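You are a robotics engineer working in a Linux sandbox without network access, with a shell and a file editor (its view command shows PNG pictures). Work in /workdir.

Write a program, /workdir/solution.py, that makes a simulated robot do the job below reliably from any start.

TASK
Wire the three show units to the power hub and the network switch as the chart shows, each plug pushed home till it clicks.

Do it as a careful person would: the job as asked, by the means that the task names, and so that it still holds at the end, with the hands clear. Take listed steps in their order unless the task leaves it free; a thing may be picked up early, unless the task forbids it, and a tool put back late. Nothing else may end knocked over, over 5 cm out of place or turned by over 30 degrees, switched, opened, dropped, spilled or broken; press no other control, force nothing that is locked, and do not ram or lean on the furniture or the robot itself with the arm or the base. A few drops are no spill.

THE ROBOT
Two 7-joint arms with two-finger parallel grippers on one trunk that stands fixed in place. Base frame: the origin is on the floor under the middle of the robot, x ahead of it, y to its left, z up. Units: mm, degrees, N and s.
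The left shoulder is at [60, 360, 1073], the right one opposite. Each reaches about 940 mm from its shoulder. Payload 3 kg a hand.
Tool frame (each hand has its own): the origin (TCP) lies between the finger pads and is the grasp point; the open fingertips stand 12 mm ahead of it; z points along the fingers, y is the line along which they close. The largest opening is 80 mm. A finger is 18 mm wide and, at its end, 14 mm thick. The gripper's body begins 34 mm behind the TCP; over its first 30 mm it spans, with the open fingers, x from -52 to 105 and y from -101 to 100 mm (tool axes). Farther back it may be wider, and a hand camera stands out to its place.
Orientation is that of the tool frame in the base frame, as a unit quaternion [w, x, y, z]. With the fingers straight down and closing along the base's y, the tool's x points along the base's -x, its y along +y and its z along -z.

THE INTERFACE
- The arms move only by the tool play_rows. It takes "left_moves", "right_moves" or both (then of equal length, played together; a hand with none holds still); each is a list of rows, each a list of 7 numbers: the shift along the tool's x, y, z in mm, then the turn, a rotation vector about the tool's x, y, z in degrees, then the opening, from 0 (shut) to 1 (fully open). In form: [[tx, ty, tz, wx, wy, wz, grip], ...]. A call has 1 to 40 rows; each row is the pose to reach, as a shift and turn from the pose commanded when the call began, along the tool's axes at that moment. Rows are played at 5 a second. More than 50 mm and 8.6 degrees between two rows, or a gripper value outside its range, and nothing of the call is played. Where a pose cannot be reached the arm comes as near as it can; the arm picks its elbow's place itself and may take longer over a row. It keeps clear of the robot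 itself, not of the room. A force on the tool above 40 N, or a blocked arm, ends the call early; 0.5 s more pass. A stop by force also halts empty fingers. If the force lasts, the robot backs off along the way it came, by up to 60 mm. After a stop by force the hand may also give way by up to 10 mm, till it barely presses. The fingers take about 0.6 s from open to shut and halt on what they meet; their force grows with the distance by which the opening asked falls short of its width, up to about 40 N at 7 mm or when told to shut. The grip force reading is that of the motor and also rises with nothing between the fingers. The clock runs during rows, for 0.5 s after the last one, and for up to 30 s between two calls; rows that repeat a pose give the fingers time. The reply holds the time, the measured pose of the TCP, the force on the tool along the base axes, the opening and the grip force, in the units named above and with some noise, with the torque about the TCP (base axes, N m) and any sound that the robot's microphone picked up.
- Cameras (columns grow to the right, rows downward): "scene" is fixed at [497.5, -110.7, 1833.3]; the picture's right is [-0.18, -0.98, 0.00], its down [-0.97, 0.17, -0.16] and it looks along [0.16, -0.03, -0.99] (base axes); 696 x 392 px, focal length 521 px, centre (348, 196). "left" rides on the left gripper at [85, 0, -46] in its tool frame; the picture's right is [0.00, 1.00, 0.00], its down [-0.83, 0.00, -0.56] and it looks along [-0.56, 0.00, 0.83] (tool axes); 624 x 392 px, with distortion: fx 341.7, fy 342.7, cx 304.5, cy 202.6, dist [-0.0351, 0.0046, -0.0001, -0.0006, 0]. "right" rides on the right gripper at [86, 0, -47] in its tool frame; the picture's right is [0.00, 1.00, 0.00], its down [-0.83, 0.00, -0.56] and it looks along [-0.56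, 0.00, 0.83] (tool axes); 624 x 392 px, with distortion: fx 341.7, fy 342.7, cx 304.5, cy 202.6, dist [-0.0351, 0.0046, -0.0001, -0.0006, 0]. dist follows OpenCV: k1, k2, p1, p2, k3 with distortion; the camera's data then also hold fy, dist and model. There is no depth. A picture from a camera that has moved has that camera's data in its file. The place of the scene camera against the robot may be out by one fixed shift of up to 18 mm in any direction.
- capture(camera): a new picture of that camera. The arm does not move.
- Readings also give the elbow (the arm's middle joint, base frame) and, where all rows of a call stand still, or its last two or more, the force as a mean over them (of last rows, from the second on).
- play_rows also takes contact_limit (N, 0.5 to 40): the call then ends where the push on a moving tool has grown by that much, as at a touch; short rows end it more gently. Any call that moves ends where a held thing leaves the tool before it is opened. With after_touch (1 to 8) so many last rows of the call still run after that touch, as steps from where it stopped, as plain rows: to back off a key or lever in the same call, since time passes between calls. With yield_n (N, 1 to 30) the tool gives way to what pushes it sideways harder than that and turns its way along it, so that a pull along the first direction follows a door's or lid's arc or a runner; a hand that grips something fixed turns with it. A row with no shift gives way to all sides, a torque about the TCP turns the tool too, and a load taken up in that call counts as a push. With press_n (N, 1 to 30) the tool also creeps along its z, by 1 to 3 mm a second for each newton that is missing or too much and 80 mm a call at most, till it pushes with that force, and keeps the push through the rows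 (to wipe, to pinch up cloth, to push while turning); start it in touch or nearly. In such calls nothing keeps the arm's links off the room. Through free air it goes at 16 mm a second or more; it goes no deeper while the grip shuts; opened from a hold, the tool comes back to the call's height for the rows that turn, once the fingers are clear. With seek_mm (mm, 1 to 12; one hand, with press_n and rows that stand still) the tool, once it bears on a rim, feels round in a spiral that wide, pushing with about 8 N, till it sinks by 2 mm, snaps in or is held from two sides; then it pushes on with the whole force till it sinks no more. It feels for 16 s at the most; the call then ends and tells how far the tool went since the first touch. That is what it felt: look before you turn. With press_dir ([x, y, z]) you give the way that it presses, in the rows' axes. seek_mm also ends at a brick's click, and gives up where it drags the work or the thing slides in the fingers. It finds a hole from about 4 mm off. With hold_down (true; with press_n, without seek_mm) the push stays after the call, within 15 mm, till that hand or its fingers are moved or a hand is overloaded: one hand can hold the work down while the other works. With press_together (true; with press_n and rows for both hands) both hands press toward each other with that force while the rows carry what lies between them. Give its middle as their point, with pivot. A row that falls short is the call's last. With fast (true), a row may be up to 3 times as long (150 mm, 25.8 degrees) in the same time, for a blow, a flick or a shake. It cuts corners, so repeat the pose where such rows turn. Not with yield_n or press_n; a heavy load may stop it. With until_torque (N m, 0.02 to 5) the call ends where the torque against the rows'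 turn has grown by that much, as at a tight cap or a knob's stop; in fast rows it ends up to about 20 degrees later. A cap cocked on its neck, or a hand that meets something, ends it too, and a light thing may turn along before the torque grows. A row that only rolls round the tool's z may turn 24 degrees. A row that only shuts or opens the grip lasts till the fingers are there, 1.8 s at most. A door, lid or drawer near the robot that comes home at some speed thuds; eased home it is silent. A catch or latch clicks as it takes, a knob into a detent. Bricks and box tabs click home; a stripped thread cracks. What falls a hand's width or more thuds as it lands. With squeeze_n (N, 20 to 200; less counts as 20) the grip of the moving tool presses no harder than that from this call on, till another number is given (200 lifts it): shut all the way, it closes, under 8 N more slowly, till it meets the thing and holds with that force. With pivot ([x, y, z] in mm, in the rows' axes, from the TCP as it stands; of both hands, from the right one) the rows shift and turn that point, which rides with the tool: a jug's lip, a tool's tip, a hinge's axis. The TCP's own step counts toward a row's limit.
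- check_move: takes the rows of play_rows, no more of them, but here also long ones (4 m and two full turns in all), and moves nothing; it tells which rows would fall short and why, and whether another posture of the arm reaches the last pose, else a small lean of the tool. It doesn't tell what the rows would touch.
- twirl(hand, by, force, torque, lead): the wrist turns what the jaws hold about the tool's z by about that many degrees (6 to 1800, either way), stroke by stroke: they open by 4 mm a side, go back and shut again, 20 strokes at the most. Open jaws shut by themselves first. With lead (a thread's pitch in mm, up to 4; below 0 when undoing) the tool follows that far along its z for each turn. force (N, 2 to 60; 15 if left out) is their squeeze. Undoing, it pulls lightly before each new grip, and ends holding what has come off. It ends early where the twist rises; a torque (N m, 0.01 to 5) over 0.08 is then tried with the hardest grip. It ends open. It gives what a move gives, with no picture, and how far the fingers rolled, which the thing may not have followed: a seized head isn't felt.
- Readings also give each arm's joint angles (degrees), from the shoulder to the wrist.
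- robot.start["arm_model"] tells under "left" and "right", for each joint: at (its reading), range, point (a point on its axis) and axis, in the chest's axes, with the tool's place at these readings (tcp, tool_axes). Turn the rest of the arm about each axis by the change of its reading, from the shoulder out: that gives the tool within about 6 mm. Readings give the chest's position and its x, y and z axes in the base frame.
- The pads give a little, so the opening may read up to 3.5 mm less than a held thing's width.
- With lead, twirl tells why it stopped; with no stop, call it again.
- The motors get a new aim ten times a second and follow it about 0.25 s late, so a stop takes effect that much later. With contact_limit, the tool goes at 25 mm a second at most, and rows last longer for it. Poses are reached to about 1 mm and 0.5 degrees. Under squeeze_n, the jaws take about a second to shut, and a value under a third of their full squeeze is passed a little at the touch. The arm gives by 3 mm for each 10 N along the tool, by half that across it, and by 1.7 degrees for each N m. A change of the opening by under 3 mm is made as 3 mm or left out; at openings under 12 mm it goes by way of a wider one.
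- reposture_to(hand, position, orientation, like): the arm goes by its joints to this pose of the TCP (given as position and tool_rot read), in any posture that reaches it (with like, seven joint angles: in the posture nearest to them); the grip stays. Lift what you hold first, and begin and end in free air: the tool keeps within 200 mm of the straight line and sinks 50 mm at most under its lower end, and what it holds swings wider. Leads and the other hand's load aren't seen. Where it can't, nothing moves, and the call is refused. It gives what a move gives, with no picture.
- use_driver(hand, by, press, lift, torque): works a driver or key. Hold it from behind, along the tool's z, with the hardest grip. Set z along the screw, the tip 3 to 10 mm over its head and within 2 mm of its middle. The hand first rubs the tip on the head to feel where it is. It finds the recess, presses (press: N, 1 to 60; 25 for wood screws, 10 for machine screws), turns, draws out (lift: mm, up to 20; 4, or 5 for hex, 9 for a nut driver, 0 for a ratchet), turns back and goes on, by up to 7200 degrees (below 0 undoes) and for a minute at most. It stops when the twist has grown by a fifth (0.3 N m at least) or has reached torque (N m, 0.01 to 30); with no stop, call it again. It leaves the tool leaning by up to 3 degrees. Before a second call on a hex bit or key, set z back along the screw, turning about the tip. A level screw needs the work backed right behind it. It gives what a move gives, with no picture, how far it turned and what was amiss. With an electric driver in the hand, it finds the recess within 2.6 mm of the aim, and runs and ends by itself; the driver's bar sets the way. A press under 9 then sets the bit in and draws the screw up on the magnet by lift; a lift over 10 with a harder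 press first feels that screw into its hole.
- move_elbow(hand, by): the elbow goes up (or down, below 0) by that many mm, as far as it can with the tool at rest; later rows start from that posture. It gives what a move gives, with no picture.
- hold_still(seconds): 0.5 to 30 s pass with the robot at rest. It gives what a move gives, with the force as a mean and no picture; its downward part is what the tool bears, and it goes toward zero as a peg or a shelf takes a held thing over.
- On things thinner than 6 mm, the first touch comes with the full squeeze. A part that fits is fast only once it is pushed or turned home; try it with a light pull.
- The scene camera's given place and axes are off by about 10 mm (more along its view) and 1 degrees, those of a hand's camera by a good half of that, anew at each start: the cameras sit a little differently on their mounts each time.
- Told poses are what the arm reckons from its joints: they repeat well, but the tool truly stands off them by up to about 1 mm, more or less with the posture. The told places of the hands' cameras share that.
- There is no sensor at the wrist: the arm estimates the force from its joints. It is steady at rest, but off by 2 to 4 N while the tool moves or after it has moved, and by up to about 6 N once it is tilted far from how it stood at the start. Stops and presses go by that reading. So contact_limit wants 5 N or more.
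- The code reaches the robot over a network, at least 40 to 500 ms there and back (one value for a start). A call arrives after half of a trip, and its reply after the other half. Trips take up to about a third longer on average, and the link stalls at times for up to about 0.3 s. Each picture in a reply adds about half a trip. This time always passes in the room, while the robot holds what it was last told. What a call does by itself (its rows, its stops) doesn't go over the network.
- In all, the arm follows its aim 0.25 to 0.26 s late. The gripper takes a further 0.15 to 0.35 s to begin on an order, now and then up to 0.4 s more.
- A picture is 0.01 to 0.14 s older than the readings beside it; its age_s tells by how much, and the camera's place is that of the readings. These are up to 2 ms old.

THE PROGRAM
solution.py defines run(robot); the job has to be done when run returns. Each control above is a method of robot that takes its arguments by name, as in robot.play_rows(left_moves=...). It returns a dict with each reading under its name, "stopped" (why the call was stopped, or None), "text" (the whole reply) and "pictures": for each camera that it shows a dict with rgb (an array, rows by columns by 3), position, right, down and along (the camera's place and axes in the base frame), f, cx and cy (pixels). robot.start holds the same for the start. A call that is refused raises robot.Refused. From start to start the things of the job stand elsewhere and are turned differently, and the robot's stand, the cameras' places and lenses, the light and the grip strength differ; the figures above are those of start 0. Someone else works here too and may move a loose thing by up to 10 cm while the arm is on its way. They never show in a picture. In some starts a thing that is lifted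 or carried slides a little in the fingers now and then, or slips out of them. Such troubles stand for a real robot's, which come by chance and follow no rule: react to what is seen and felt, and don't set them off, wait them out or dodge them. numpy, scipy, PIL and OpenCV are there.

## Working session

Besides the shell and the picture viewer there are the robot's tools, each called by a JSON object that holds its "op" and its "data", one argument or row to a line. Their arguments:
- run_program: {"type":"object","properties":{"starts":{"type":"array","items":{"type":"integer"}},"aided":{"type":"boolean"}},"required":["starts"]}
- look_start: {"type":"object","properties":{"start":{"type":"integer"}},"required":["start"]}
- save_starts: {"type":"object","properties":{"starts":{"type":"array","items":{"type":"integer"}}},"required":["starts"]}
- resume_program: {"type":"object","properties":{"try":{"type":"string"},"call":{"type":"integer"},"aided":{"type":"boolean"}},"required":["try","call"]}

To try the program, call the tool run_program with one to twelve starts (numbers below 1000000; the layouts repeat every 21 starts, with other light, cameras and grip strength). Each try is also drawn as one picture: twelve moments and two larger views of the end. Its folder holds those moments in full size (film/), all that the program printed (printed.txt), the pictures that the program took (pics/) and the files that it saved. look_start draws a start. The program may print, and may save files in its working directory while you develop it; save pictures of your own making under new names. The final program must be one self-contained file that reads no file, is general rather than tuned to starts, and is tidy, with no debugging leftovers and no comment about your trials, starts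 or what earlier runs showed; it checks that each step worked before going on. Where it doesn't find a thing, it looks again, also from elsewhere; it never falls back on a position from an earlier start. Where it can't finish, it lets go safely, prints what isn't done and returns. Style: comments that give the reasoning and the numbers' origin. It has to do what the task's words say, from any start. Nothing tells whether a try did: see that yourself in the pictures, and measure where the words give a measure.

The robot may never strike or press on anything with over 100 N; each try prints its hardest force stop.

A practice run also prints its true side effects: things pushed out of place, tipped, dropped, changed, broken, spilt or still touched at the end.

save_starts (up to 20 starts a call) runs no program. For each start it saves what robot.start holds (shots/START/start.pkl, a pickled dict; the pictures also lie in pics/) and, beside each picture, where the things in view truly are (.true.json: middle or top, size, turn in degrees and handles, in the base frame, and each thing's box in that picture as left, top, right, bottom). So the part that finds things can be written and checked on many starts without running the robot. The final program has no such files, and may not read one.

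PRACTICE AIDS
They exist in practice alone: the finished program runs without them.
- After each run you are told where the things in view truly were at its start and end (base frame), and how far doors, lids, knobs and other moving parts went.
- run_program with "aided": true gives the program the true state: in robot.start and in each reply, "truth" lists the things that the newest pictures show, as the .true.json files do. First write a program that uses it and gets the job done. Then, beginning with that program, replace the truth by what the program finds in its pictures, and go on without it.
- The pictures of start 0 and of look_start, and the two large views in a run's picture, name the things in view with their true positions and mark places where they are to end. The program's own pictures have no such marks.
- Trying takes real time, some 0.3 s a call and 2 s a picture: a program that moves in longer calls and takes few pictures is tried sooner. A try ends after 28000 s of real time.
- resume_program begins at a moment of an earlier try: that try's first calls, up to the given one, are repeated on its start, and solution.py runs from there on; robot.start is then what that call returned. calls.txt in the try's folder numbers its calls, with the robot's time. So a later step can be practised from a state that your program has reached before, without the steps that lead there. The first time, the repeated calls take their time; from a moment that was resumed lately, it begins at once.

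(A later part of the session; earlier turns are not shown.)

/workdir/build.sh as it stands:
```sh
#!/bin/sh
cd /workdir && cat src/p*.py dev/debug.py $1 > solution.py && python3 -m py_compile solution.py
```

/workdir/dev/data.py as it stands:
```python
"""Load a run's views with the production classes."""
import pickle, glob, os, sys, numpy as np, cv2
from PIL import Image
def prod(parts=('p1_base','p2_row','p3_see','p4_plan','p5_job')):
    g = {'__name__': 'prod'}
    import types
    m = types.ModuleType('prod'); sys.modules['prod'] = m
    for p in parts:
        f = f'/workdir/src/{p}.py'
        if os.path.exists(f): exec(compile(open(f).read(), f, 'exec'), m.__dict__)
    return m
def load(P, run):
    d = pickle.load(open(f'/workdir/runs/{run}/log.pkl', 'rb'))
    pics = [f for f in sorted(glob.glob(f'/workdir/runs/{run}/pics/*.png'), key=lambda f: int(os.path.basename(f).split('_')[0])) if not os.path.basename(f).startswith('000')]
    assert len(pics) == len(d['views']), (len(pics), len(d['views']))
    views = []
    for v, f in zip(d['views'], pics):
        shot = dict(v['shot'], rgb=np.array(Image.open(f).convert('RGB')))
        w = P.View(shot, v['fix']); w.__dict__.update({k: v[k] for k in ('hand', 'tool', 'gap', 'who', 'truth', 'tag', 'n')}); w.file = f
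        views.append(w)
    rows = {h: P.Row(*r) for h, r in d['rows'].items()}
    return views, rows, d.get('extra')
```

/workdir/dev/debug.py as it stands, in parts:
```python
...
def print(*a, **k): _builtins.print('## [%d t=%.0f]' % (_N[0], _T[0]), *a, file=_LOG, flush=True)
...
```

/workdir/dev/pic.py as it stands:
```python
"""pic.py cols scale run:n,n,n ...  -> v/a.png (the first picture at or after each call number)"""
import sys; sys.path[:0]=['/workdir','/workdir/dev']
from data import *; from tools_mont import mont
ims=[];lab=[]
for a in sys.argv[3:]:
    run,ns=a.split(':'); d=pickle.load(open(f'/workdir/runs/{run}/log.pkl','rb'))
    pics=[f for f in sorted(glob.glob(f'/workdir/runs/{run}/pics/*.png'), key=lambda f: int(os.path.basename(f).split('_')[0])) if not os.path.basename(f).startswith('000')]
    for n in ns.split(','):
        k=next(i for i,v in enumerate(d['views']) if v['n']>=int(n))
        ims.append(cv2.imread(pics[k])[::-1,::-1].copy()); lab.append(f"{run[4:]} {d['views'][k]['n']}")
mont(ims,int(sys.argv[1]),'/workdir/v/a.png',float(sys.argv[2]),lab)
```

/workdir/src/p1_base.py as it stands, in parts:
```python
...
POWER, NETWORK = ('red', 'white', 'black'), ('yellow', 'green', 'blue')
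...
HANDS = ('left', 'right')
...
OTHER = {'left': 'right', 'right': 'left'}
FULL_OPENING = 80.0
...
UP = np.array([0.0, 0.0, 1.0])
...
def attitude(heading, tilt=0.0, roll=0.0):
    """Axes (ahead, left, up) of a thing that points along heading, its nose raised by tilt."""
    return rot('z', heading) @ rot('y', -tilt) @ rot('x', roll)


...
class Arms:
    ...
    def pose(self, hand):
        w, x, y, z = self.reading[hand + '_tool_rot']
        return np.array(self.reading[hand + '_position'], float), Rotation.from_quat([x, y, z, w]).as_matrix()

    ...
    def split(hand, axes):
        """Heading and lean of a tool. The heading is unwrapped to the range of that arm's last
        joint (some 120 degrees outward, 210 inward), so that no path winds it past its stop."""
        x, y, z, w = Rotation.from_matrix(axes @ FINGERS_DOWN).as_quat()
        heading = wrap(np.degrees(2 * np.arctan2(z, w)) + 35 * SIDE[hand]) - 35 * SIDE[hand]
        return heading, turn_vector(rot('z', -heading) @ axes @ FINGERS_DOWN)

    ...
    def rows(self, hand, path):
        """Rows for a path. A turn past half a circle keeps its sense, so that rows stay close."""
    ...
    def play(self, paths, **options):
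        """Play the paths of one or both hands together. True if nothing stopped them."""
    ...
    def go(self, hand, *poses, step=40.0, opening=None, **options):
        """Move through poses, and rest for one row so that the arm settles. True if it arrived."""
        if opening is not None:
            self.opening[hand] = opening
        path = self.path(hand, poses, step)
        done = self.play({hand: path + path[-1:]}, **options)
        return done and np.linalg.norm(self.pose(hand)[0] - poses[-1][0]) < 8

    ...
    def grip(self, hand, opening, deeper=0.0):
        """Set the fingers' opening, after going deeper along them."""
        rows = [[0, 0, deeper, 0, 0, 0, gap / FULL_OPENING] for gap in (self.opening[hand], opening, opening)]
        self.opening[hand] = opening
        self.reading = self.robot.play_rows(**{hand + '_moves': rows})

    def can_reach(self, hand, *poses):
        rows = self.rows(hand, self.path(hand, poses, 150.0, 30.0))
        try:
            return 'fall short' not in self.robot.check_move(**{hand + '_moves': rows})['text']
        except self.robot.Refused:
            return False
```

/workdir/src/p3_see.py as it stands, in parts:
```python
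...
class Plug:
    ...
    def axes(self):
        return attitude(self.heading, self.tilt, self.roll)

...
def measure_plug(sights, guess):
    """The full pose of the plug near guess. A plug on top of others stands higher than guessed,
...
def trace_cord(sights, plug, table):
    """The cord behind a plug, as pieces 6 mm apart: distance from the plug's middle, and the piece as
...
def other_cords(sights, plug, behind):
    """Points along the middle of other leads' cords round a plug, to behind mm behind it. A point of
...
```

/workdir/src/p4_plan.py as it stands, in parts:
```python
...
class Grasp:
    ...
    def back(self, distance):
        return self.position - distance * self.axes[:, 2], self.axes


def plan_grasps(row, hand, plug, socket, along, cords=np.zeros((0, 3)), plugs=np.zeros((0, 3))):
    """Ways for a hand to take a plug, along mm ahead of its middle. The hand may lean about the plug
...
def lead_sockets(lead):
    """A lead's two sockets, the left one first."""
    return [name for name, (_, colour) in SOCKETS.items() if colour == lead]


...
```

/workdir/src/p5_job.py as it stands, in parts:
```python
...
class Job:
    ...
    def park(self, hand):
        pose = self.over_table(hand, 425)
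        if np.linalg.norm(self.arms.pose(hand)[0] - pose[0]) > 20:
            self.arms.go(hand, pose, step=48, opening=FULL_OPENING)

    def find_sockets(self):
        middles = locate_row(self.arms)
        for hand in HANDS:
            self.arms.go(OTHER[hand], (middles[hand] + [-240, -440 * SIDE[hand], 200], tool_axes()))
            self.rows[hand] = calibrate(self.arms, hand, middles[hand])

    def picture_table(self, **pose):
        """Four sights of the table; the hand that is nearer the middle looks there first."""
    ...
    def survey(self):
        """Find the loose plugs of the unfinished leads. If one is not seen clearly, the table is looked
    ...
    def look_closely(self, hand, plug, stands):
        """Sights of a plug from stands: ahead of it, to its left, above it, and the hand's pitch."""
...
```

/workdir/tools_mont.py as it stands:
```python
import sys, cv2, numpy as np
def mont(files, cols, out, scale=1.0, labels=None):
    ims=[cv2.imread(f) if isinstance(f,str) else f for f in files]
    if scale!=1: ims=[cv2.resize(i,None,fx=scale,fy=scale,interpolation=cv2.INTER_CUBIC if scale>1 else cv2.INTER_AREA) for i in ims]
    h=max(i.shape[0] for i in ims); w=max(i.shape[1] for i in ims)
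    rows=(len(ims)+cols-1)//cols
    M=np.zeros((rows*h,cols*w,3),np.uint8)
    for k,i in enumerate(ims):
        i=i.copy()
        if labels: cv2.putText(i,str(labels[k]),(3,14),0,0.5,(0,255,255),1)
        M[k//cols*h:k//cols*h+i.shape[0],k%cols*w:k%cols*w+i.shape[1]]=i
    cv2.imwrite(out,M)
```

```bash
cd /workdir && for r in runs/010_start*; do echo == $r; grep -B2 "passed its limit" $r/log.txt | grep -v "^--" | sed -e "s/'stops so far[^']*',\? \?//" -e "s/(the readings.*//" -e "s/{'contact_limit': \([0-9]*\)}/cl\1/" | cut -c1-170; done | head -120
```

```text
== runs/010_start0
131 push_home right {'press_n': 27} t 222.0 [790.2, -123.0, 787.8] F [-27.8, -5.0, 7.3] gap 12.7 ['heard: snap']
132 let_go right  t 223.6 [790.5, -120.8, 787.8] F [-23.4, -2.0, 6.6] gap 21.6 
133 let_go right  t 224.7 [790.4, -122.6, 818.6] F [-1.2, -0.6, 0.8] gap 21.7 ['stopped in row 3 (right hand): the force on the tool passed its limit at 40 N 
306 pick left  t 534.0 [557.8, -35.9, 764.6] F [-0.3, -1.7, 0.8] gap 17.4 []
307 pick left cl8 t 536.0 [557.1, -38.2, 753.7] F [-0.5, 0.7, 4.3] gap 17.2 []
308 pick left  t 537.6 [557.3, -37.9, 753.7] F [0.3, -0.5, 0.4] gap 9.0 ['stopped in row 2 (left hand): the force on the tool passed its limit at 40 N 
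438 pick right  t 743.9 [614.4, -457.1, 765.7] F [-2.4, -1.3, -1.7] gap 21.8 []
439 pick right cl8 t 745.9 [613.6, -456.6, 753.0] F [-2.7, -1.7, 2.6] gap 21.8 []
440 pick right  t 747.1 [613.4, -456.3, 753.0] F [-2.4, 0.1, 1.2] gap 13.2 ['stopped in row 2 (right hand): the force on the tool passed its limit at 40 N 
== runs/010_start17
== runs/010_start18
76 pick left  t 110.8 [752.2, 11.3, 769.3] F [0.3, -0.3, -1.6] gap 17.2 
77 pick left cl8 t 112.9 [756.8, 11.7, 759.3] F [0.3, 0.4, 0.1] gap 17.2 ['touch']
78 pick left  t 114.2 [757.7, 11.2, 760.0] F [1.4, -0.6, -0.1] gap 0.0 ['stopped in row 2 (left hand): the force on the tool passed its limit at 40 N 
128 pick right cl8 t 220.0 [745.6, -136.0, 762.8] F [-0.5, -0.5, -0.5] gap 23.7 ['touch']
129 pick right  t 221.8 [746.6, -136.0, 763.8] F [-2.0, 1.1, 5.0] gap 0.0 []
130 let_go right  t 223.3 [746.4, -136.1, 762.4] F [-3.5, -0.3, 0.7] gap 24.0 ['stopped in row 2 (right hand): the force on the tool passed its limit at 40 N 
541 pick left cl8 t 929.0 [749.4, 188.0, 777.8] F [0.6, 0.3, -0.6] gap 13.0 []
542 pick left  t 930.4 [749.3, 187.8, 777.7] F [1.3, -1.0, -0.6] gap 2.4 []
543 pick left  t 931.9 [746.0, 188.5, 805.2] F [0.6, -1.3, -1.8] gap 2.2 ['heard: pop', 'stopped in row 5 (left hand): the force on the tool passed its limit at 40 N 
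== runs/010_start2
140 pick left cl8 t 234.2 [755.1, 66.2, 759.3] F [-2.3, 1.8, 6.6] gap 17.0 
141 pick left  t 235.7 [758.0, 66.0, 761.5] F [-1.7, 2.0, 11.4] gap 0.0 
142 let_go left  t 237.1 [756.6, 66.0, 759.6] F [1.2, 1.8, 3.5] gap 16.8 ['stopped in row 3 (left hand): the force on the tool passed its limit at 40 N 
159 pick left  t 265.3 [730.0, 409.7, 764.7] F [0.8, 0.8, 0.4] gap 17.2 []
160 pick left cl8 t 267.4 [730.5, 411.3, 753.6] F [-1.6, 1.8, 4.3] gap 16.9 []
161 pick left  t 268.7 [731.0, 411.1, 753.7] F [0.2, 0.4, 1.0] gap 9.0 ['stopped in row 2 (left hand): the force on the tool passed its limit at 40 N 
391 pick left  t 714.3 [553.3, 218.4, 764.9] F [0.3, 2.0, 0.2] gap 17.3 []
392 pick left cl8 t 716.4 [553.8, 221.7, 753.8] F [0.9, 1.2, 6.1] gap 17.2 []
393 pick left  t 717.8 [553.9, 220.7, 753.8] F [0.9, 3.6, 0.5] gap 9.0 ['stopped in row 2 (left hand): the force on the tool passed its limit at 40 N 
670 lay_down left cl14 t 1208.7 [656.9, 451.1, 806.2] F [0.8, 2.0, -0.8] gap 2.1 []
671 lay_down left  t 1210.1 [656.8, 452.1, 765.0] F [0.7, 0.1, -0.7] gap 2.1 []
672 lay_down left cl7 t 1212.0 [657.0, 450.9, 753.8] F [0.9, 0.6, 0.3] gap 2.1 ['stopped in row 6 (left hand): the force on the tool passed its limit at 40 N 
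== runs/010_start3
100 pick left  t 167.2 [727.4, 115.8, 768.8] F [-1.0, -0.4, 1.2] gap 17.4 
101 pick left cl8 t 169.3 [729.2, 114.4, 757.6] F [-3.1, 0.6, 5.4] gap 17.4 
102 pick left  t 170.7 [729.9, 114.3, 757.1] F [-2.5, 0.2, 2.9] gap 8.8 ['stopped in row 2 (left hand): the force on the tool passed its limit at 40 N 
152 push_home right {'seek_mm': 5, 'press_n': 27} t 275.7 [781.4, -239.3, 790.5] F [-4.7, 0.0, 2.4] gap 12.8 ['the right tool went since the first touch: [7.6, -0.2, 3.9]
153 push_home right {'press_n': 27} t 281.2 [788.8, -239.1, 787.0] F [-28.0, -0.7, 7.3] gap 12.8 ['heard: snap', ]
154 let_go right  t 282.6 [789.7, -238.7, 787.9] F [-6.5, -0.8, 3.2] gap 19.8 ['stopped in row 2 (right hand): the force on the tool passed its limit at 40 N 
473 pick left  t 877.1 [686.5, 192.2, 768.7] F [-0.2, -0.6, -0.2] gap 17.0 []
474 pick left cl8 t 879.3 [684.1, 191.3, 757.5] F [-0.2, -0.9, 0.1] gap 17.0 ['touch']
475 pick left  t 880.9 [686.7, 191.6, 763.3] F [-1.0, 0.4, 1.0] gap 1.3 ['stopped in row 3 (left hand): the force on the tool passed its limit at 40 N 
== runs/010_start6
114 pick left cl8 t 189.1 [765.8, -1.0, 761.5] F [1.5, -0.7, 0.3] gap 24.1 ['touch']
115 pick left  t 190.8 [767.0, -1.9, 763.1] F [0.0, -2.0, 6.4] gap 0.0 
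116 let_go left  t 192.1 [766.1, -2.0, 761.1] F [0.1, -3.6, 2.2] gap 21.1 ['stopped in row 2 (left hand): the force on the tool passed its limit at 40 N 
294 push_home left {'press_n': 27} t 570.6 [789.3, 74.3, 782.0] F [-29.8, -1.4, 4.3] gap 9.2 ['heard: snap', ]
295 let_go left  t 572.2 [789.3, 69.8, 782.4] F [-23.0, -8.7, 1.3] gap 20.9 []
296 let_go left  t 573.3 [789.2, 77.2, 815.1] F [0.8, -1.5, 0.1] gap 22.1 ['stopped in row 3 (left hand): the force on the tool passed its limit at 40 N 
412 push_home right {'seek_mm': 5, 'press_n': 27} t 775.7 [779.3, -279.7, 782.0] F [0.1, 0.8, -1.4] gap 13.1 ['the right tool went since the first touch: [5.2, 0.2, 1.1]'
413 push_home right {'press_n': 27} t 781.0 [788.1, -279.9, 781.8] F [-26.8, 0.1, 7.5] gap 13.1 ['heard: snap', ]
414 let_go right  t 782.2 [789.2, -280.2, 781.6] F [-0.8, -0.5, 0.9] gap 17.2 ['stopped in row 2 (right hand): the force on the tool passed its limit at 40 N 
== runs/010_start8
## [231 t=443] grasp right [701.5 -222.2 756.5] h-75 p11 r-4 w11.5 q2.1 move c10.9
232 pick right  t 446.0 [702.3, -214.1, 790.6] F [-0.1, 1.4, 0.7] gap 19.4 
233 pick right  t 447.6 [702.2, -219.1, 769.7] F [0.2, 0.7, 0.8] gap 19.4 ['stopped in row 4 (right hand): the force on the tool passed its limit at 40 N 
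344 pick left  t 636.3 [621.7, 412.9, 764.9] F [-2.7, -0.4, -0.6] gap 17.1 []
345 pick left cl8 t 638.4 [621.6, 414.3, 753.6] F [-0.8, -1.1, 0.6] gap 16.9 []
346 pick left  t 640.0 [621.2, 414.5, 753.5] F [-0.4, -0.5, -1.3] gap 9.0 ['stopped in row 2 (left hand): the force on the tool passed its limit at 40 N 
438 pick left  t 789.9 [689.5, 492.7, 765.2] F [-1.8, 0.4, -2.2] gap 16.9 []
439 pick left cl8 t 792.0 [690.0, 492.4, 753.1] F [-5.0, 0.9, 4.0] gap 17.3 []
440 pick left  t 793.5 [691.0, 492.4, 752.9] F [-3.5, 0.1, 0.0] gap 9.0 ['stopped in row 2 (left hand): the force on the tool passed its limit at 40 N 
603 pick left  t 1067.7 [593.7, 267.2, 765.3] F [-2.2, 1.0, -0.1] gap 19.4 []
604 pick left cl8 t 1069.8 [592.7, 269.6, 753.8] F [-1.1, -2.6, 1.8] gap 19.3 []
605 pick left  t 1071.1 [592.7, 270.1, 753.8] F [-2.6, -0.9, -0.1] gap 12.2 ['stopped in row 2 (left hand): the force on the tool passed its limit at 40 N 
== runs/010_start9
108 pick left  t 198.9 [754.7, 75.6, 769.3] F [0.7, 1.8, 3.2] gap 17.1 
109 pick left cl8 t 201.1 [757.7, 75.1, 759.4] F [-2.7, 4.2, 8.2] gap 17.5 
110 pick left  t 202.6 [760.4, 75.7, 760.5] F [0.7, 1.6, 5.1] gap 0.0 ['stopped in row 3 (left hand): the force on the tool passed its limit at 40 N 
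160 push_home left {'press_n': 27} t 330.4 [790.8, 115.9, 787.6] F [-28.7, 1.9, 9.9] gap 12.6 ['heard: snap', ]
161 let_go left  t 332.1 [790.7, 115.0, 787.3] F [-28.9, 1.2, 10.6] gap 21.0 []
162 let_go left  t 333.2 [790.8, 118.0, 799.1] F [-0.5, -0.7, 2.5] gap 21.7 ['stopped in row 3 (left hand): the force on the tool passed its limit at 40 N 
183 pick left cl8 t 365.1 [754.2, 117.3, 776.1] F [2.4, -0.7, 4.4] gap 12.9 []
184 pick left  t 366.8 [754.2, 117.0, 776.3] F [2.1, -0.9, 4.8] gap 3.1 []
185 pick left  t 368.2 [742.4, 116.0, 788.9] F [-3.4, -2.1, 2.5] gap 3.1 ['heard: pop', 'stopped in row 4 (left hand): the force on the tool passed its limit at 40 N 
```

```bash
cd /workdir && python3 - <<'E'
import re
L=open('runs/010_start2/log.txt').read().split('\n')
for l in L:
    m=re.match(r'(?:## \[)?(\d+)',l)
    if m and 288<=int(m[1])<=312 and ' pic ' not in l: print(re.sub(r"'stops so far[^']*',? ?",'',l)[:200])
E
python3 dev/pic.py 2 1 010_start2:284,285,287,288,309,310,312,313
```

```text
## [288 t=506] step right green[644.5 -80.3 744.7] h68 t0.0 r0 m0.59 -> node network DRAG c13.3
289 park left  t 516.0 [595.5, 425.5, 945.6] F [0.0, 0.6, -0.5] gap 80.0 []
290 look_closely right  t 518.9 [591.4, -64.4, 844.6] F [0.1, -0.4, -0.4] gap 80.0 []
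292 look_closely right  t 520.9 [694.0, -105.9, 844.3] F [-0.8, 0.2, 0.2] gap 80.0 []
294 look_closely right  t 523.2 [664.8, -28.9, 830.5] F [-1.9, -1.6, -1.8] gap 80.0 []
## [295 t=523] measured green[642.8 -81.7 747.5] h71 t5.7 r-168 m0.79
296 check right ['every row is in reach']
## [296 t=523] grasp right [642.6 -85.7 755.6] h71 p6 r8 w14.0 q3.5 move c10.7
297 pick right  t 526.3 [645.4, -91.0, 790.2] F [-1.0, 0.0, 1.1] gap 21.4 []
298 pick right  t 527.9 [644.7, -87.3, 768.2] F [-0.4, 2.2, -0.8] gap 21.4 []
299 pick right {'contact_limit': 8} t 529.9 [642.6, -85.9, 756.4] F [-0.4, -0.2, 3.8] gap 21.4 []
300 pick right  t 531.6 [642.1, -84.8, 756.2] F [-1.6, -0.1, 5.5] gap 13.3 []
301 pick right  t 533.6 [647.3, -92.5, 822.6] F [-0.5, 0.2, -2.3] gap 13.3 []
302 draw_out right {'contact_limit': 14} t 543.6 [430.2, -118.0, 884.1] F [-1.0, 1.9, -2.0] gap 13.3 ['heard: thud', ]
303 lay_down right {'contact_limit': 14} t 555.9 [675.8, -23.2, 810.5] F [-1.5, 3.7, -0.1] gap 13.3 []
304 lay_down right  t 557.3 [676.2, -22.9, 766.8] F [-2.4, 2.3, -1.1] gap 13.3 []
305 lay_down right {'contact_limit': 7} t 559.3 [675.7, -23.3, 756.3] F [0.1, 2.4, 1.4] gap 13.3 []
306 let_go right  t 565.4 [675.8, -23.5, 755.4] F [-0.7, 2.5, 0.4] gap 24.2 []
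307 let_go right  t 567.4 [676.1, -23.6, 850.3] F [-1.5, 2.1, -1.4] gap 23.8 []
308 picture_table left+right  t 570.9 [595.3, 425.3, 945.9] F [1.5, 1.1, -0.2] gap 80.0 ['heard: thud, thud', ]
311 picture_table left+right  t 573.8 [594.9, 138.8, 946.6] F [0.0, 1.8, -0.7] gap 80.0 []
```

View /workdir/v/a.png

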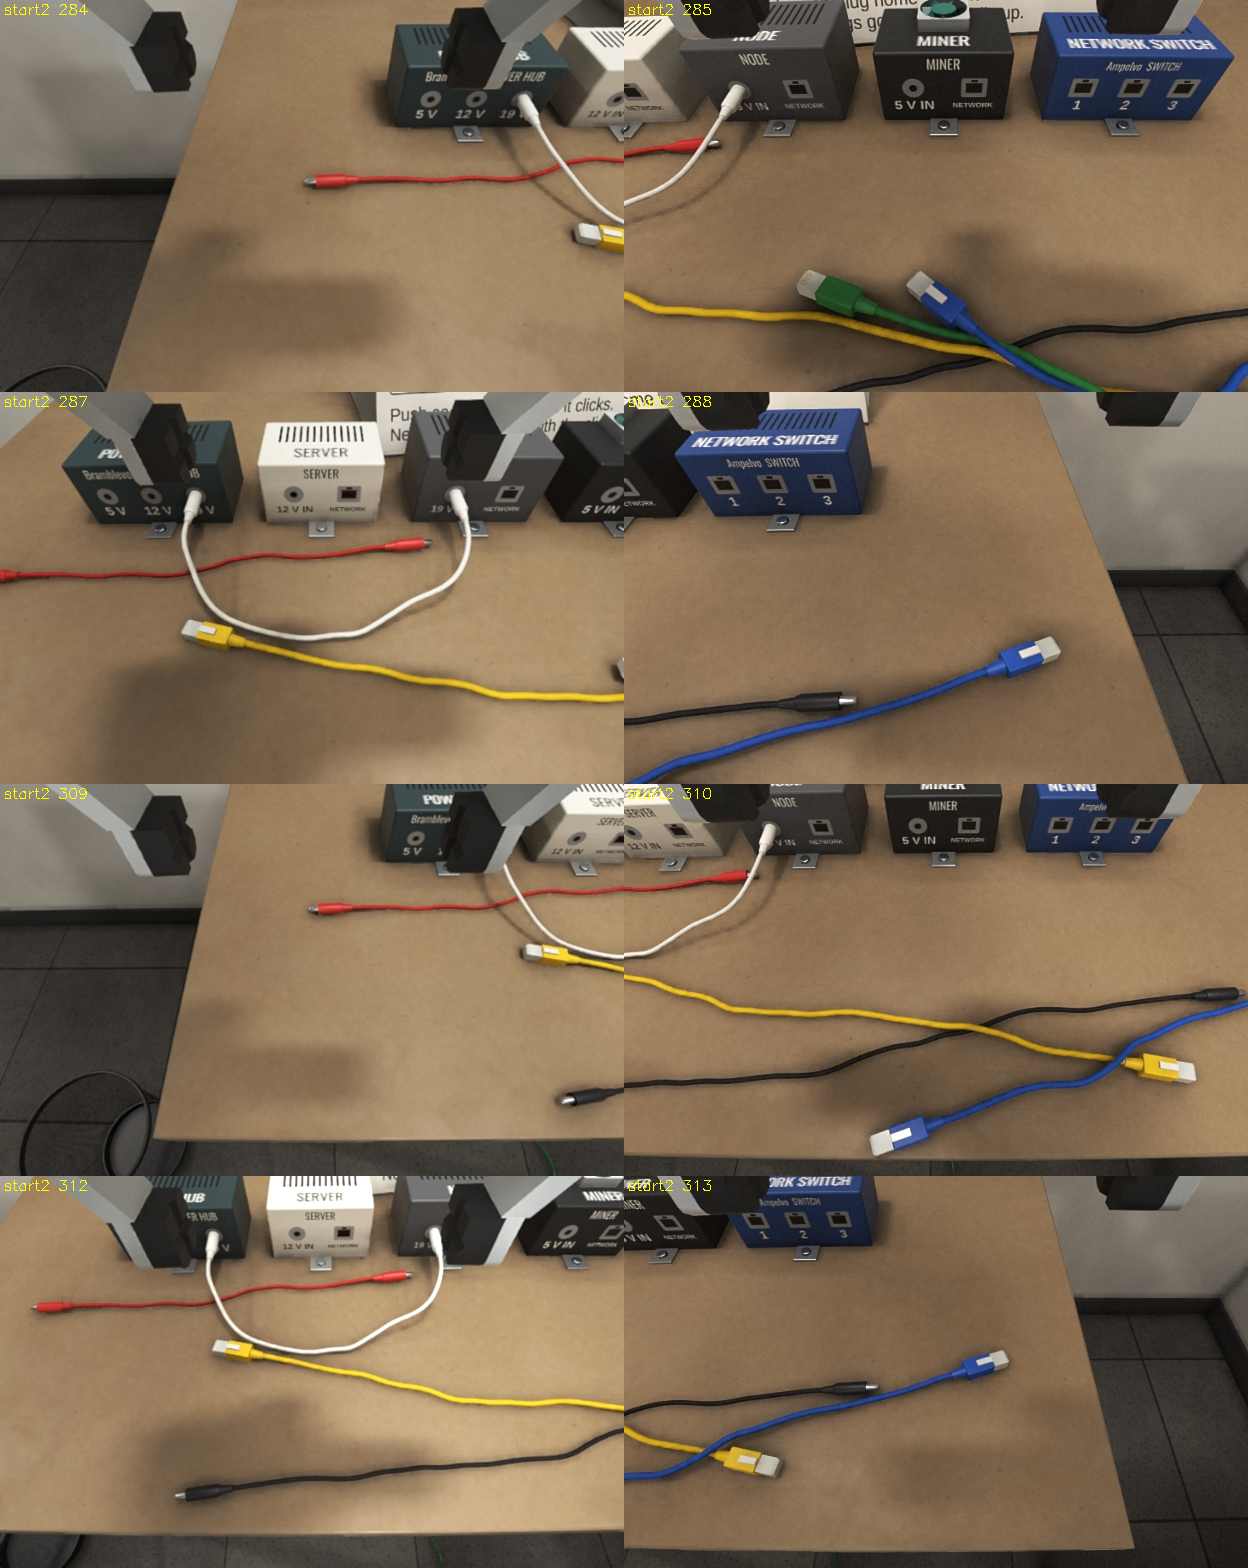

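```bash
cd /workdir && ls shots; python3 - <<'E'
import cv2, numpy as np, json, glob, pickle
from tools_mont import mont
ims=[];lab=[]
for s in range(21):
    st=pickle.load(open(f'shots/{s}/start.pkl','rb')) if glob.glob(f'shots/{s}/start.pkl') else None
    if st is None: print('no',s); continue
    p=st['pictures']['scene']; R=np.array([p['right'],p['down'],p['along']])
    xs=np.arange(880,510,-2.0); ys=np.arange(560,-600,-2.0)
    P=np.stack(np.broadcast_arrays(xs[:,None],ys[None],np.array(744.)),-1)
    L=(P-p['position'])@R.T; m=np.stack([p['cx']+p['f']*L[...,0]/L[...,2],p['cy']+p['f']*L[...,1]/L[...,2]],-1).astype(np.float32)
    im=cv2.remap(p['rgb'][...,::-1].copy(),m,None,cv2.INTER_CUBIC)
    im=np.clip(im*(130/np.median(im)),0,255).astype(np.uint8)
    ims.append(im); lab.append(str(s))
mont(ims,3,'v/a.png',1,lab)
E
```

```text
0
1
10
11
12
13
14
15
16
17
18
19
2
20
21
22
23
3
4
42
43
5
6
7
8
9
```

View /workdir/v/a.png

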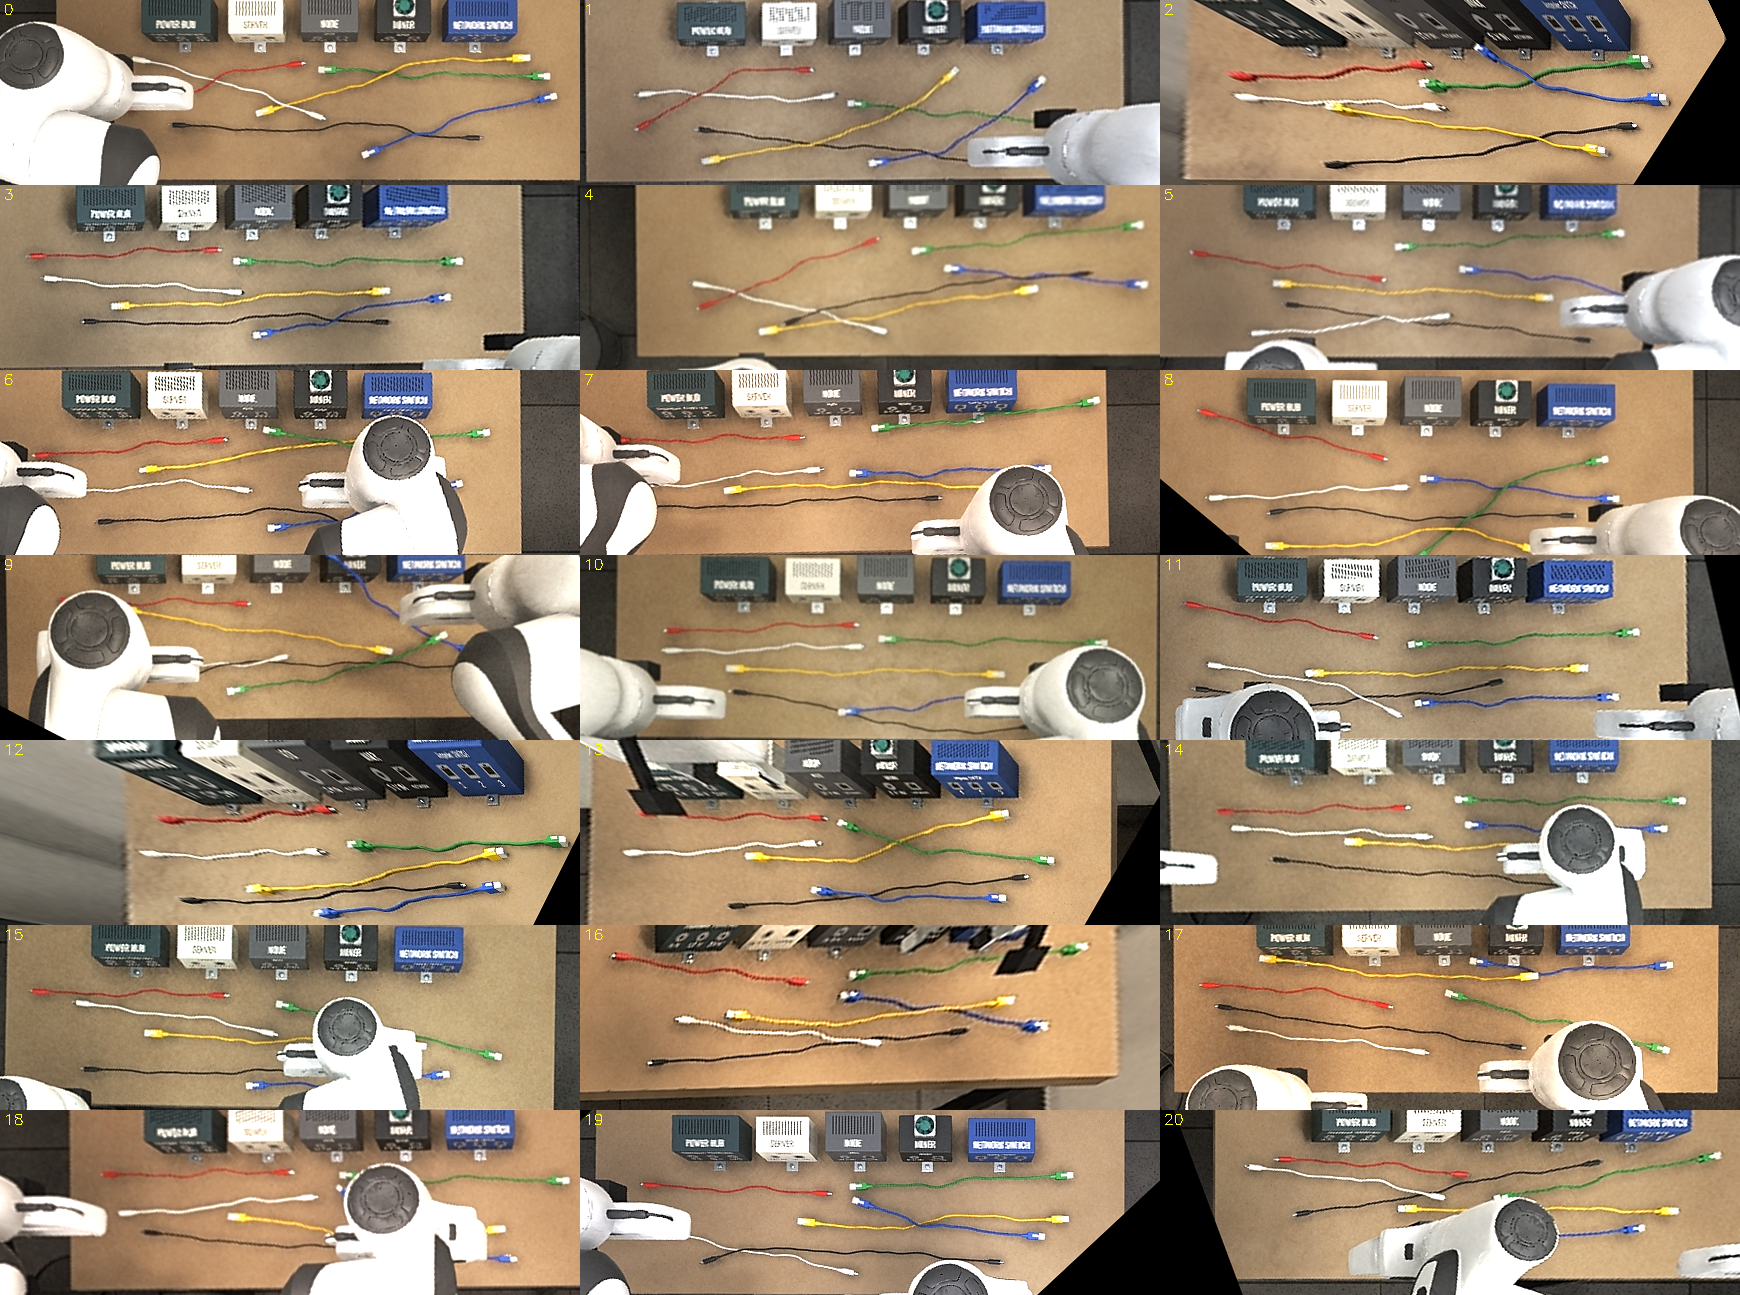

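```bash
cd /workdir && cat > dev/seg.py <<'E'
"""seg.py run from-to ... : the log lines of these calls."""
import re,sys
L=open(f'/workdir/runs/{sys.argv[1]}/log.txt').read().split('\n')
for a in sys.argv[2:]:
    lo,hi=map(int,a.split('-'))
    for l in L:
        m=re.match(r'(?:## \[)?(\d+)',l)
        if m and lo<=int(m[1])<=hi and ' pic ' not in l and 'every row' not in l:
            l=re.sub(r"'stops so far[^']*',? ?",'',l); l=re.sub(r"\(the readings.*",'',l); l=re.sub(r"\{'contact_limit': (\d+)\}",r'cl\1',l); l=re.sub(r' t [\d.]+ ',' ',l)
            print(l.replace(', ',' ').replace(' []','')[:200])
    print()
E
python3 dev/seg.py 010_start3 97-106 217-224 383-390; python3 dev/seg.py 010_start8 230-236 255-261; python3 dev/pic.py 3 0.8 010_start3:213,215,217 010_start8:226,228,230
```

```text
## [97 t=163] measured red[732.6 111.3 744.5] h-94 t1.8 r0 m0.86
## [98 t=163] grasp left [730.1 114.8 755.7] h-94 p2 r14 w10.2 q0.4 move c12.5
99 pick left  [722.1 117.0 789.4] F [0.0 -1.1 0.6] gap 17.4 
100 pick left  [727.4 115.8 768.8] F [-1.0 -0.4 1.2] gap 17.4 
101 pick left cl8 [729.2 114.4 757.6] F [-3.1 0.6 5.4] gap 17.4 
102 pick left  [729.9 114.3 757.1] F [-2.5 0.2 2.9] gap 8.8 ['stopped in row 2 (left hand): the force on the tool passed its limit at 40 N 
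103 pick left  [719.8 116.2 823.7] F [-0.9 -1.0 1.4] gap 0.0
104 let_go left  [720.0 116.3 823.9] F [-0.7 -1.0 1.4] gap 17.0
105 let_go left  [720.5 121.6 854.0] F [-0.5 -0.7 0.3] gap 17.0
106 picture_table left+right  [596.2 190.5 946.1] F [-1.3 -1.1 0.2] gap 80.0

## [217 t=402] measured red[730.4 113.1 744.6] h-95 t0.8 r0 m0.85
## [218 t=402] grasp left [728.0 116.5 755.5] h-95 p1 r14 w10.2 q0.8 move c12.3
219 pick left  [719.5 118.7 789.7] F [-1.2 -0.8 2.5] gap 17.4
220 pick left  [725.5 116.8 767.7] F [-1.4 -1.4 3.0] gap 17.4
221 pick left cl8 [727.6 116.1 760.6] F [-1.3 0.0 2.2] gap 17.4 ['touch']
222 let_go left  [727.6 116.2 760.4] F [-2.0 0.2 3.3] gap 17.4
223 let_go left  [720.9 116.7 848.9] F [-0.8 -0.9 0.8] gap 17.4
224 picture_table left+right  [595.9 190.5 946.1] F [-1.0 -0.6 -0.3] gap 79.8

## [383 t=712] measured red[730.4 112.7 744.5] h-95 t-0.0 r0 m0.84
## [384 t=712] grasp left [728.0 116.0 755.4] h-95 p-0 r14 w10.2 q0.8 move c12.3
385 pick left  [720.3 116.9 789.3] F [-2.2 -0.8 1.2] gap 17.4
386 pick left  [724.6 116.3 767.7] F [-0.9 -0.9 0.5] gap 17.4
387 pick left cl8 [728.3 115.9 761.0] F [-0.8 0.3 3.3] gap 17.4 ['touch']
388 let_go left  [728.1 116.0 761.0] F [-0.1 0.1 3.2] gap 17.3
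389 let_go left  [720.6 117.0 848.1] F [-1.7 -0.5 1.8] gap 17.4
390 picture_table left+right  [596.6 189.6 946.3] F [-0.3 -0.2 0.0] gap 80.0

## [230 t=443] measured yellow[702.1 -227.2 746.8] h-75 t1.4 r-89 m0.73
## [231 t=443] grasp right [701.5 -222.2 756.5] h-75 p11 r-4 w11.5 q2.1 move c10.9
232 pick right  [702.3 -214.1 790.6] F [-0.1 1.4 0.7] gap 19.4 
233 pick right  [702.2 -219.1 769.7] F [0.2 0.7 0.8] gap 19.4 ['stopped in row 4 (right hand): the force on the tool passed its limit at 40 N 
234 pick right cl8 [701.9 -219.4 767.9] F [0.5 1.5 0.8] gap 19.4 ['touch']
235 let_go right  [701.8 -219.4 768.6] F [-0.9 1.6 3.6] gap 19.4
236 let_go right  [702.1 -213.2 849.2] F [0.9 2.4 -0.4] gap 19.4

## [255 t=480] measured yellow[702.2 -227.8 747.1] h-75 t2.7 r-90 m0.73
## [256 t=480] grasp right [702.1 -222.5 756.3] h-74 p13 r-8 w11.5 q2.3 move c10.9
257 pick right  [704.8 -212.9 790.2] F [-0.1 1.5 2.2] gap 20.5
258 pick right  [705.1 -216.4 774.9] F [-2.7 3.8 13.2] gap 20.5
259 pick right cl8 [705.5 -216.7 774.0] F [0.3 1.0 0.7] gap 20.5 ['touch']
260 let_go right  [705.3 -216.7 774.1] F [0.5 2.4 1.2] gap 20.5
261 let_go right  [705.7 -209.3 850.3] F [0.8 0.2 0.5] gap 20.5
```

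View /workdir/v/a.png

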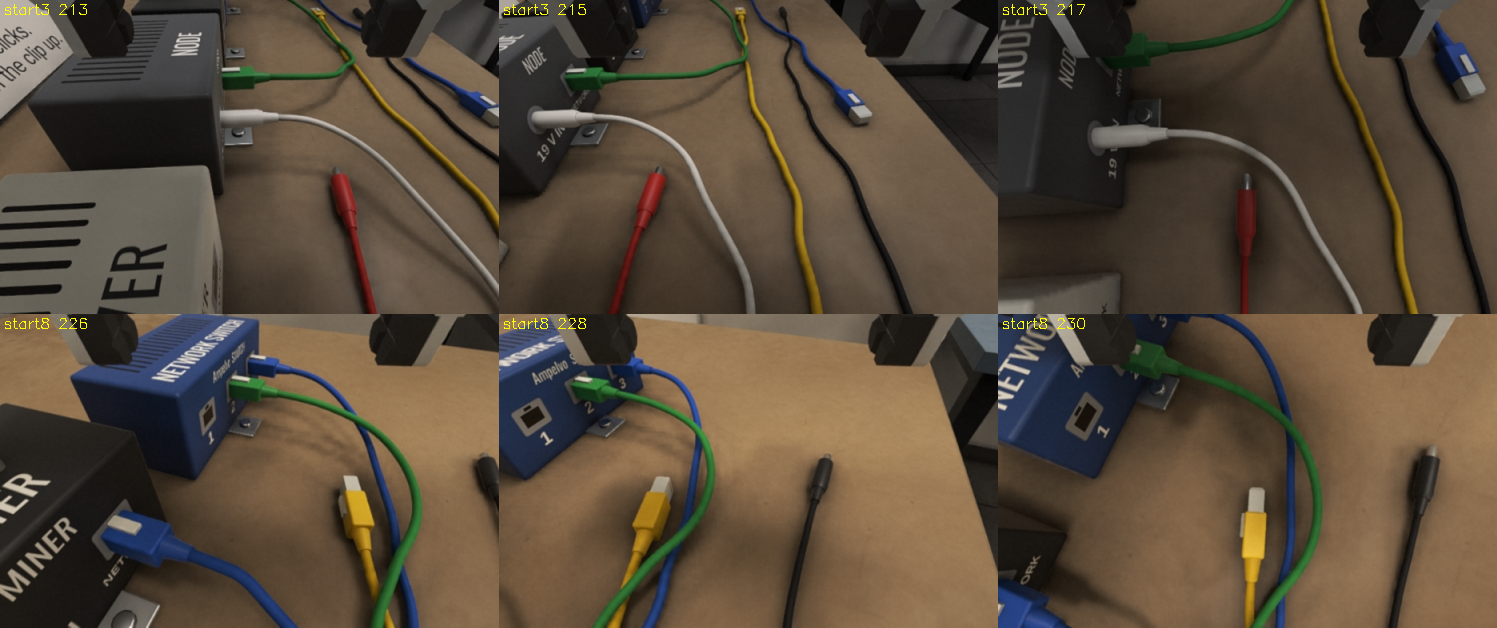

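```bash
cd /workdir && python3 dev/seg.py 010_start0 523-540 631-641 655-661 | grep -v picture_table; python3 dev/pic.py 3 0.8 010_start0:512,515,543,544,643,644
```

```text
## [523 t=899] measured yellow[685.5 -57.2 746.8] h102 t1.0 r94 m0.72
## [524 t=899] grasp right [686.4 -61.4 753.3] h102 p11 r-0 w11.5 q5.3 move c10.0
525 pick right  [686.9 -67.9 787.0] F [-1.7 0.2 0.7] gap 19.7
526 pick right  [687.1 -63.5 766.6] F [-2.0 -0.7 0.5] gap 19.7
527 pick right cl8 [686.6 -61.3 753.8] F [-1.3 0.3 1.2] gap 19.6
528 pick right  [686.8 -61.4 753.8] F [-0.5 0.2 2.8] gap 12.0
529 pick right  [687.6 -69.5 823.4] F [-1.8 -1.6 0.7] gap 12.0
530 turn_over right  [661.4 -78.7 842.3] F [-0.9 0.3 -0.5] gap 12.0
531 turn_over right cl12 [661.7 -79.0 837.3] F [-0.2 -0.2 0.7] gap 12.0 ['right hand out of reach approached as far as the arm can: row 3 (row 3: joint 5 7 at its end (1 is at the shoulder); short by 
532 let_go right  [661.6 -78.7 837.4] F [0.3 -1.2 0.3] gap 50.0
533 let_go right  [639.0 -92.6 850.2] F [-0.8 -1.2 0.5] gap 50.0

631 let_go left  [699.9 -64.2 813.5] F [-0.5 0.3 0.3] gap 49.8
632 let_go left  [699.9 -64.2 813.4] F [-0.5 0.3 0.2] gap 49.8 ['left hand out of reach approached as far as the arm can: row 1 (row 1: the arm would meet the other arm; short by 30.0 mm and 0.0 degre

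655 pick left cl8 [709.8 -63.2 757.6] F [-2.1 0.6 3.9] gap 20.6
656 pick left  [710.2 -64.2 757.4] F [-3.7 1.5 8.4] gap 11.9
657 pick left  [700.0 -58.9 816.2] F [0.8 -0.4 -0.5] gap 11.8
658 turn_over left  [640.3 -119.4 829.1] F [1.2 -0.8 0.0] gap 11.9
659 turn_over left  [640.4 -119.4 829.1] F [0.7 -0.9 -0.2] gap 11.9 ['left hand out of reach approached as far as the arm can: row 1 (row 1: the arm would meet the other arm; short by 3.0 mm and 7.0 d
## [660 t=1019] END real 1245 cpu 125
```

View /workdir/v/a.png

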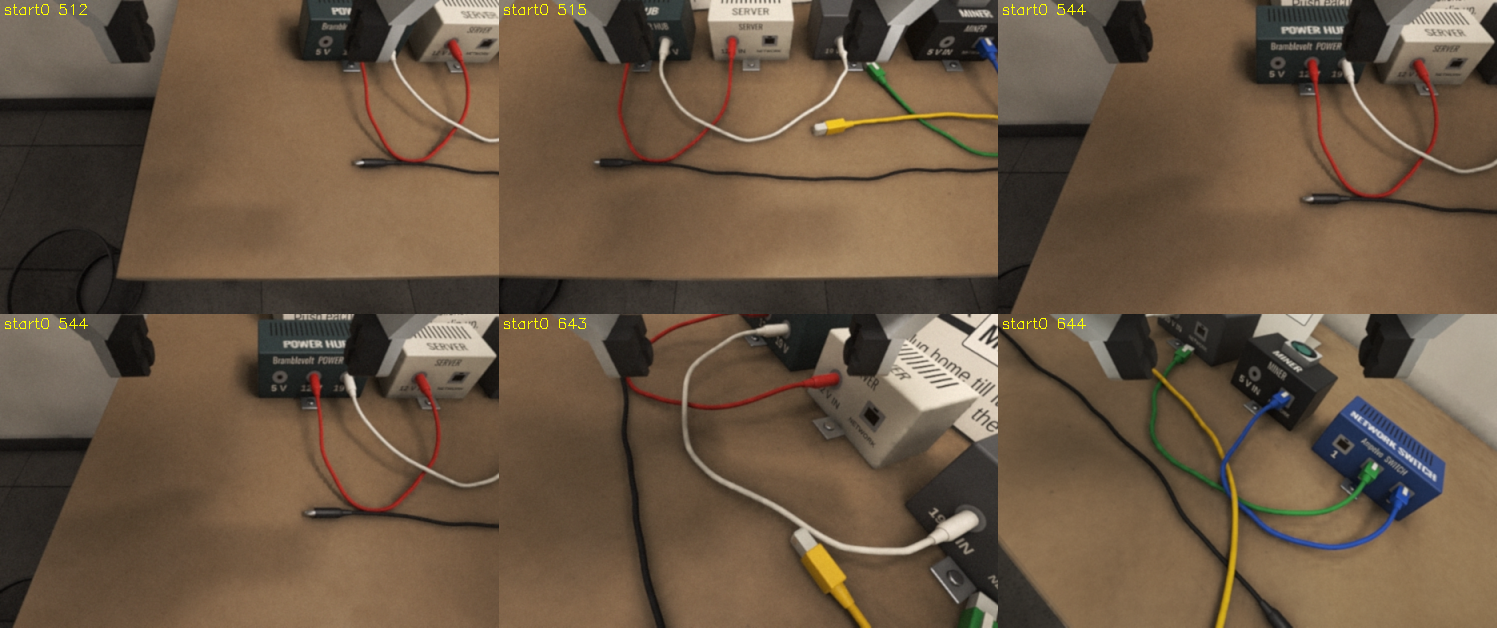

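```bash
cd /workdir && cp -r src src_010 && cat > dev/exp_roll.py <<'E'

def _cord_grasp(job, hand, plug, socket, sights):
    row = job.rows[hand]
    sights = sights + job.look_closely(hand, plug, [(-75, 55, 100, 12), (-75, -55, 100, 12)])
    cords, grasps = other_cords(sights, plug, 135), []
    pieces = trace_cord(sights, plug, row.table)
    for distance, piece in pieces[3::2]:
        z = piece.centre[2] - row.table
        piece.centre = piece.centre + distance * piece.axes[:, 0]
        for g in plan_grasps(row, hand, piece, socket, -distance, cords): g.distance = distance; g.z = z; grasps.append(g)
    grasps.sort(key=lambda g: g.cost)
    return next((g for g in grasps[:8] if job.arms.can_reach(hand, g.back(60), g.back(0))), None)

def _roll(job, grasp, angle, gain):
    arms, hand = job.arms, grasp.hand
    left = attitude(grasp.plug.heading)[:, 1]; stroke = np.radians(angle) * 4.7 * gain
    grasp.position = grasp.position - stroke / 4 * left
    arms.go(hand, grasp.back(60), grasp.back(40), opening=0.0)
    arms.go(hand, grasp.back(22), step=8)
    arms.go(hand, grasp.back(0), step=2.5, contact_limit=6)
    p, a = arms.pose(hand)
    path = [(p, a)] * 4 + arms.path(hand, [(p + stroke * left, a)], 1.2)
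    arms.play({hand: path + path[-1:] * 3}, press_n=6)
    p, a = arms.pose(hand)
    arms.go(hand, (p + 15 * UP, a), (p + 95 * UP, a), opening=FULL_OPENING * 0)
    arms.grip(hand, 80.0)

def _run(robot):
    job = Job(robot); job.find_sockets(); job.survey()
    stands = [(-5, 55, 100, 12), (-5, -55, 100, 12), (55, 0, 85, -18)]
    count = 0
    for lead in sorted(NETWORK, key=lambda l: min(p.match for p in job.loose[l])):
        for seen in sorted(job.loose[lead], key=lambda p: p.centre[0]):
            hand = HANDS[int(seen.centre[1] < 0)]; job.park(OTHER[hand]); socket = lead_sockets(lead)[0]
            plug, ok = seen, False
            for k, gain in enumerate((1.0, 1.3, 1.6, 1.3, 0)):
                sights = job.look_closely(hand, plug, stands); plug = measure_plug(sights, plug)
                print('now', plug)
                if plug is None or gain == 0: break
                g = _cord_grasp(job, hand, plug, socket, sights)
                if g is None: print('no place'); break
                angle = plug.roll if plug.quarters else (90 if k < 2 else -90)
                print('roll', round(angle), gain, 'at', g.distance, 'z %.1f' % g.z, g); _roll(job, g, angle, gain); ok = True
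            if ok: count += 1; break
        if count >= 2: break
    job.picture_table()
E
./build.sh dev/exp_roll.py
```

```text
(no output)
```

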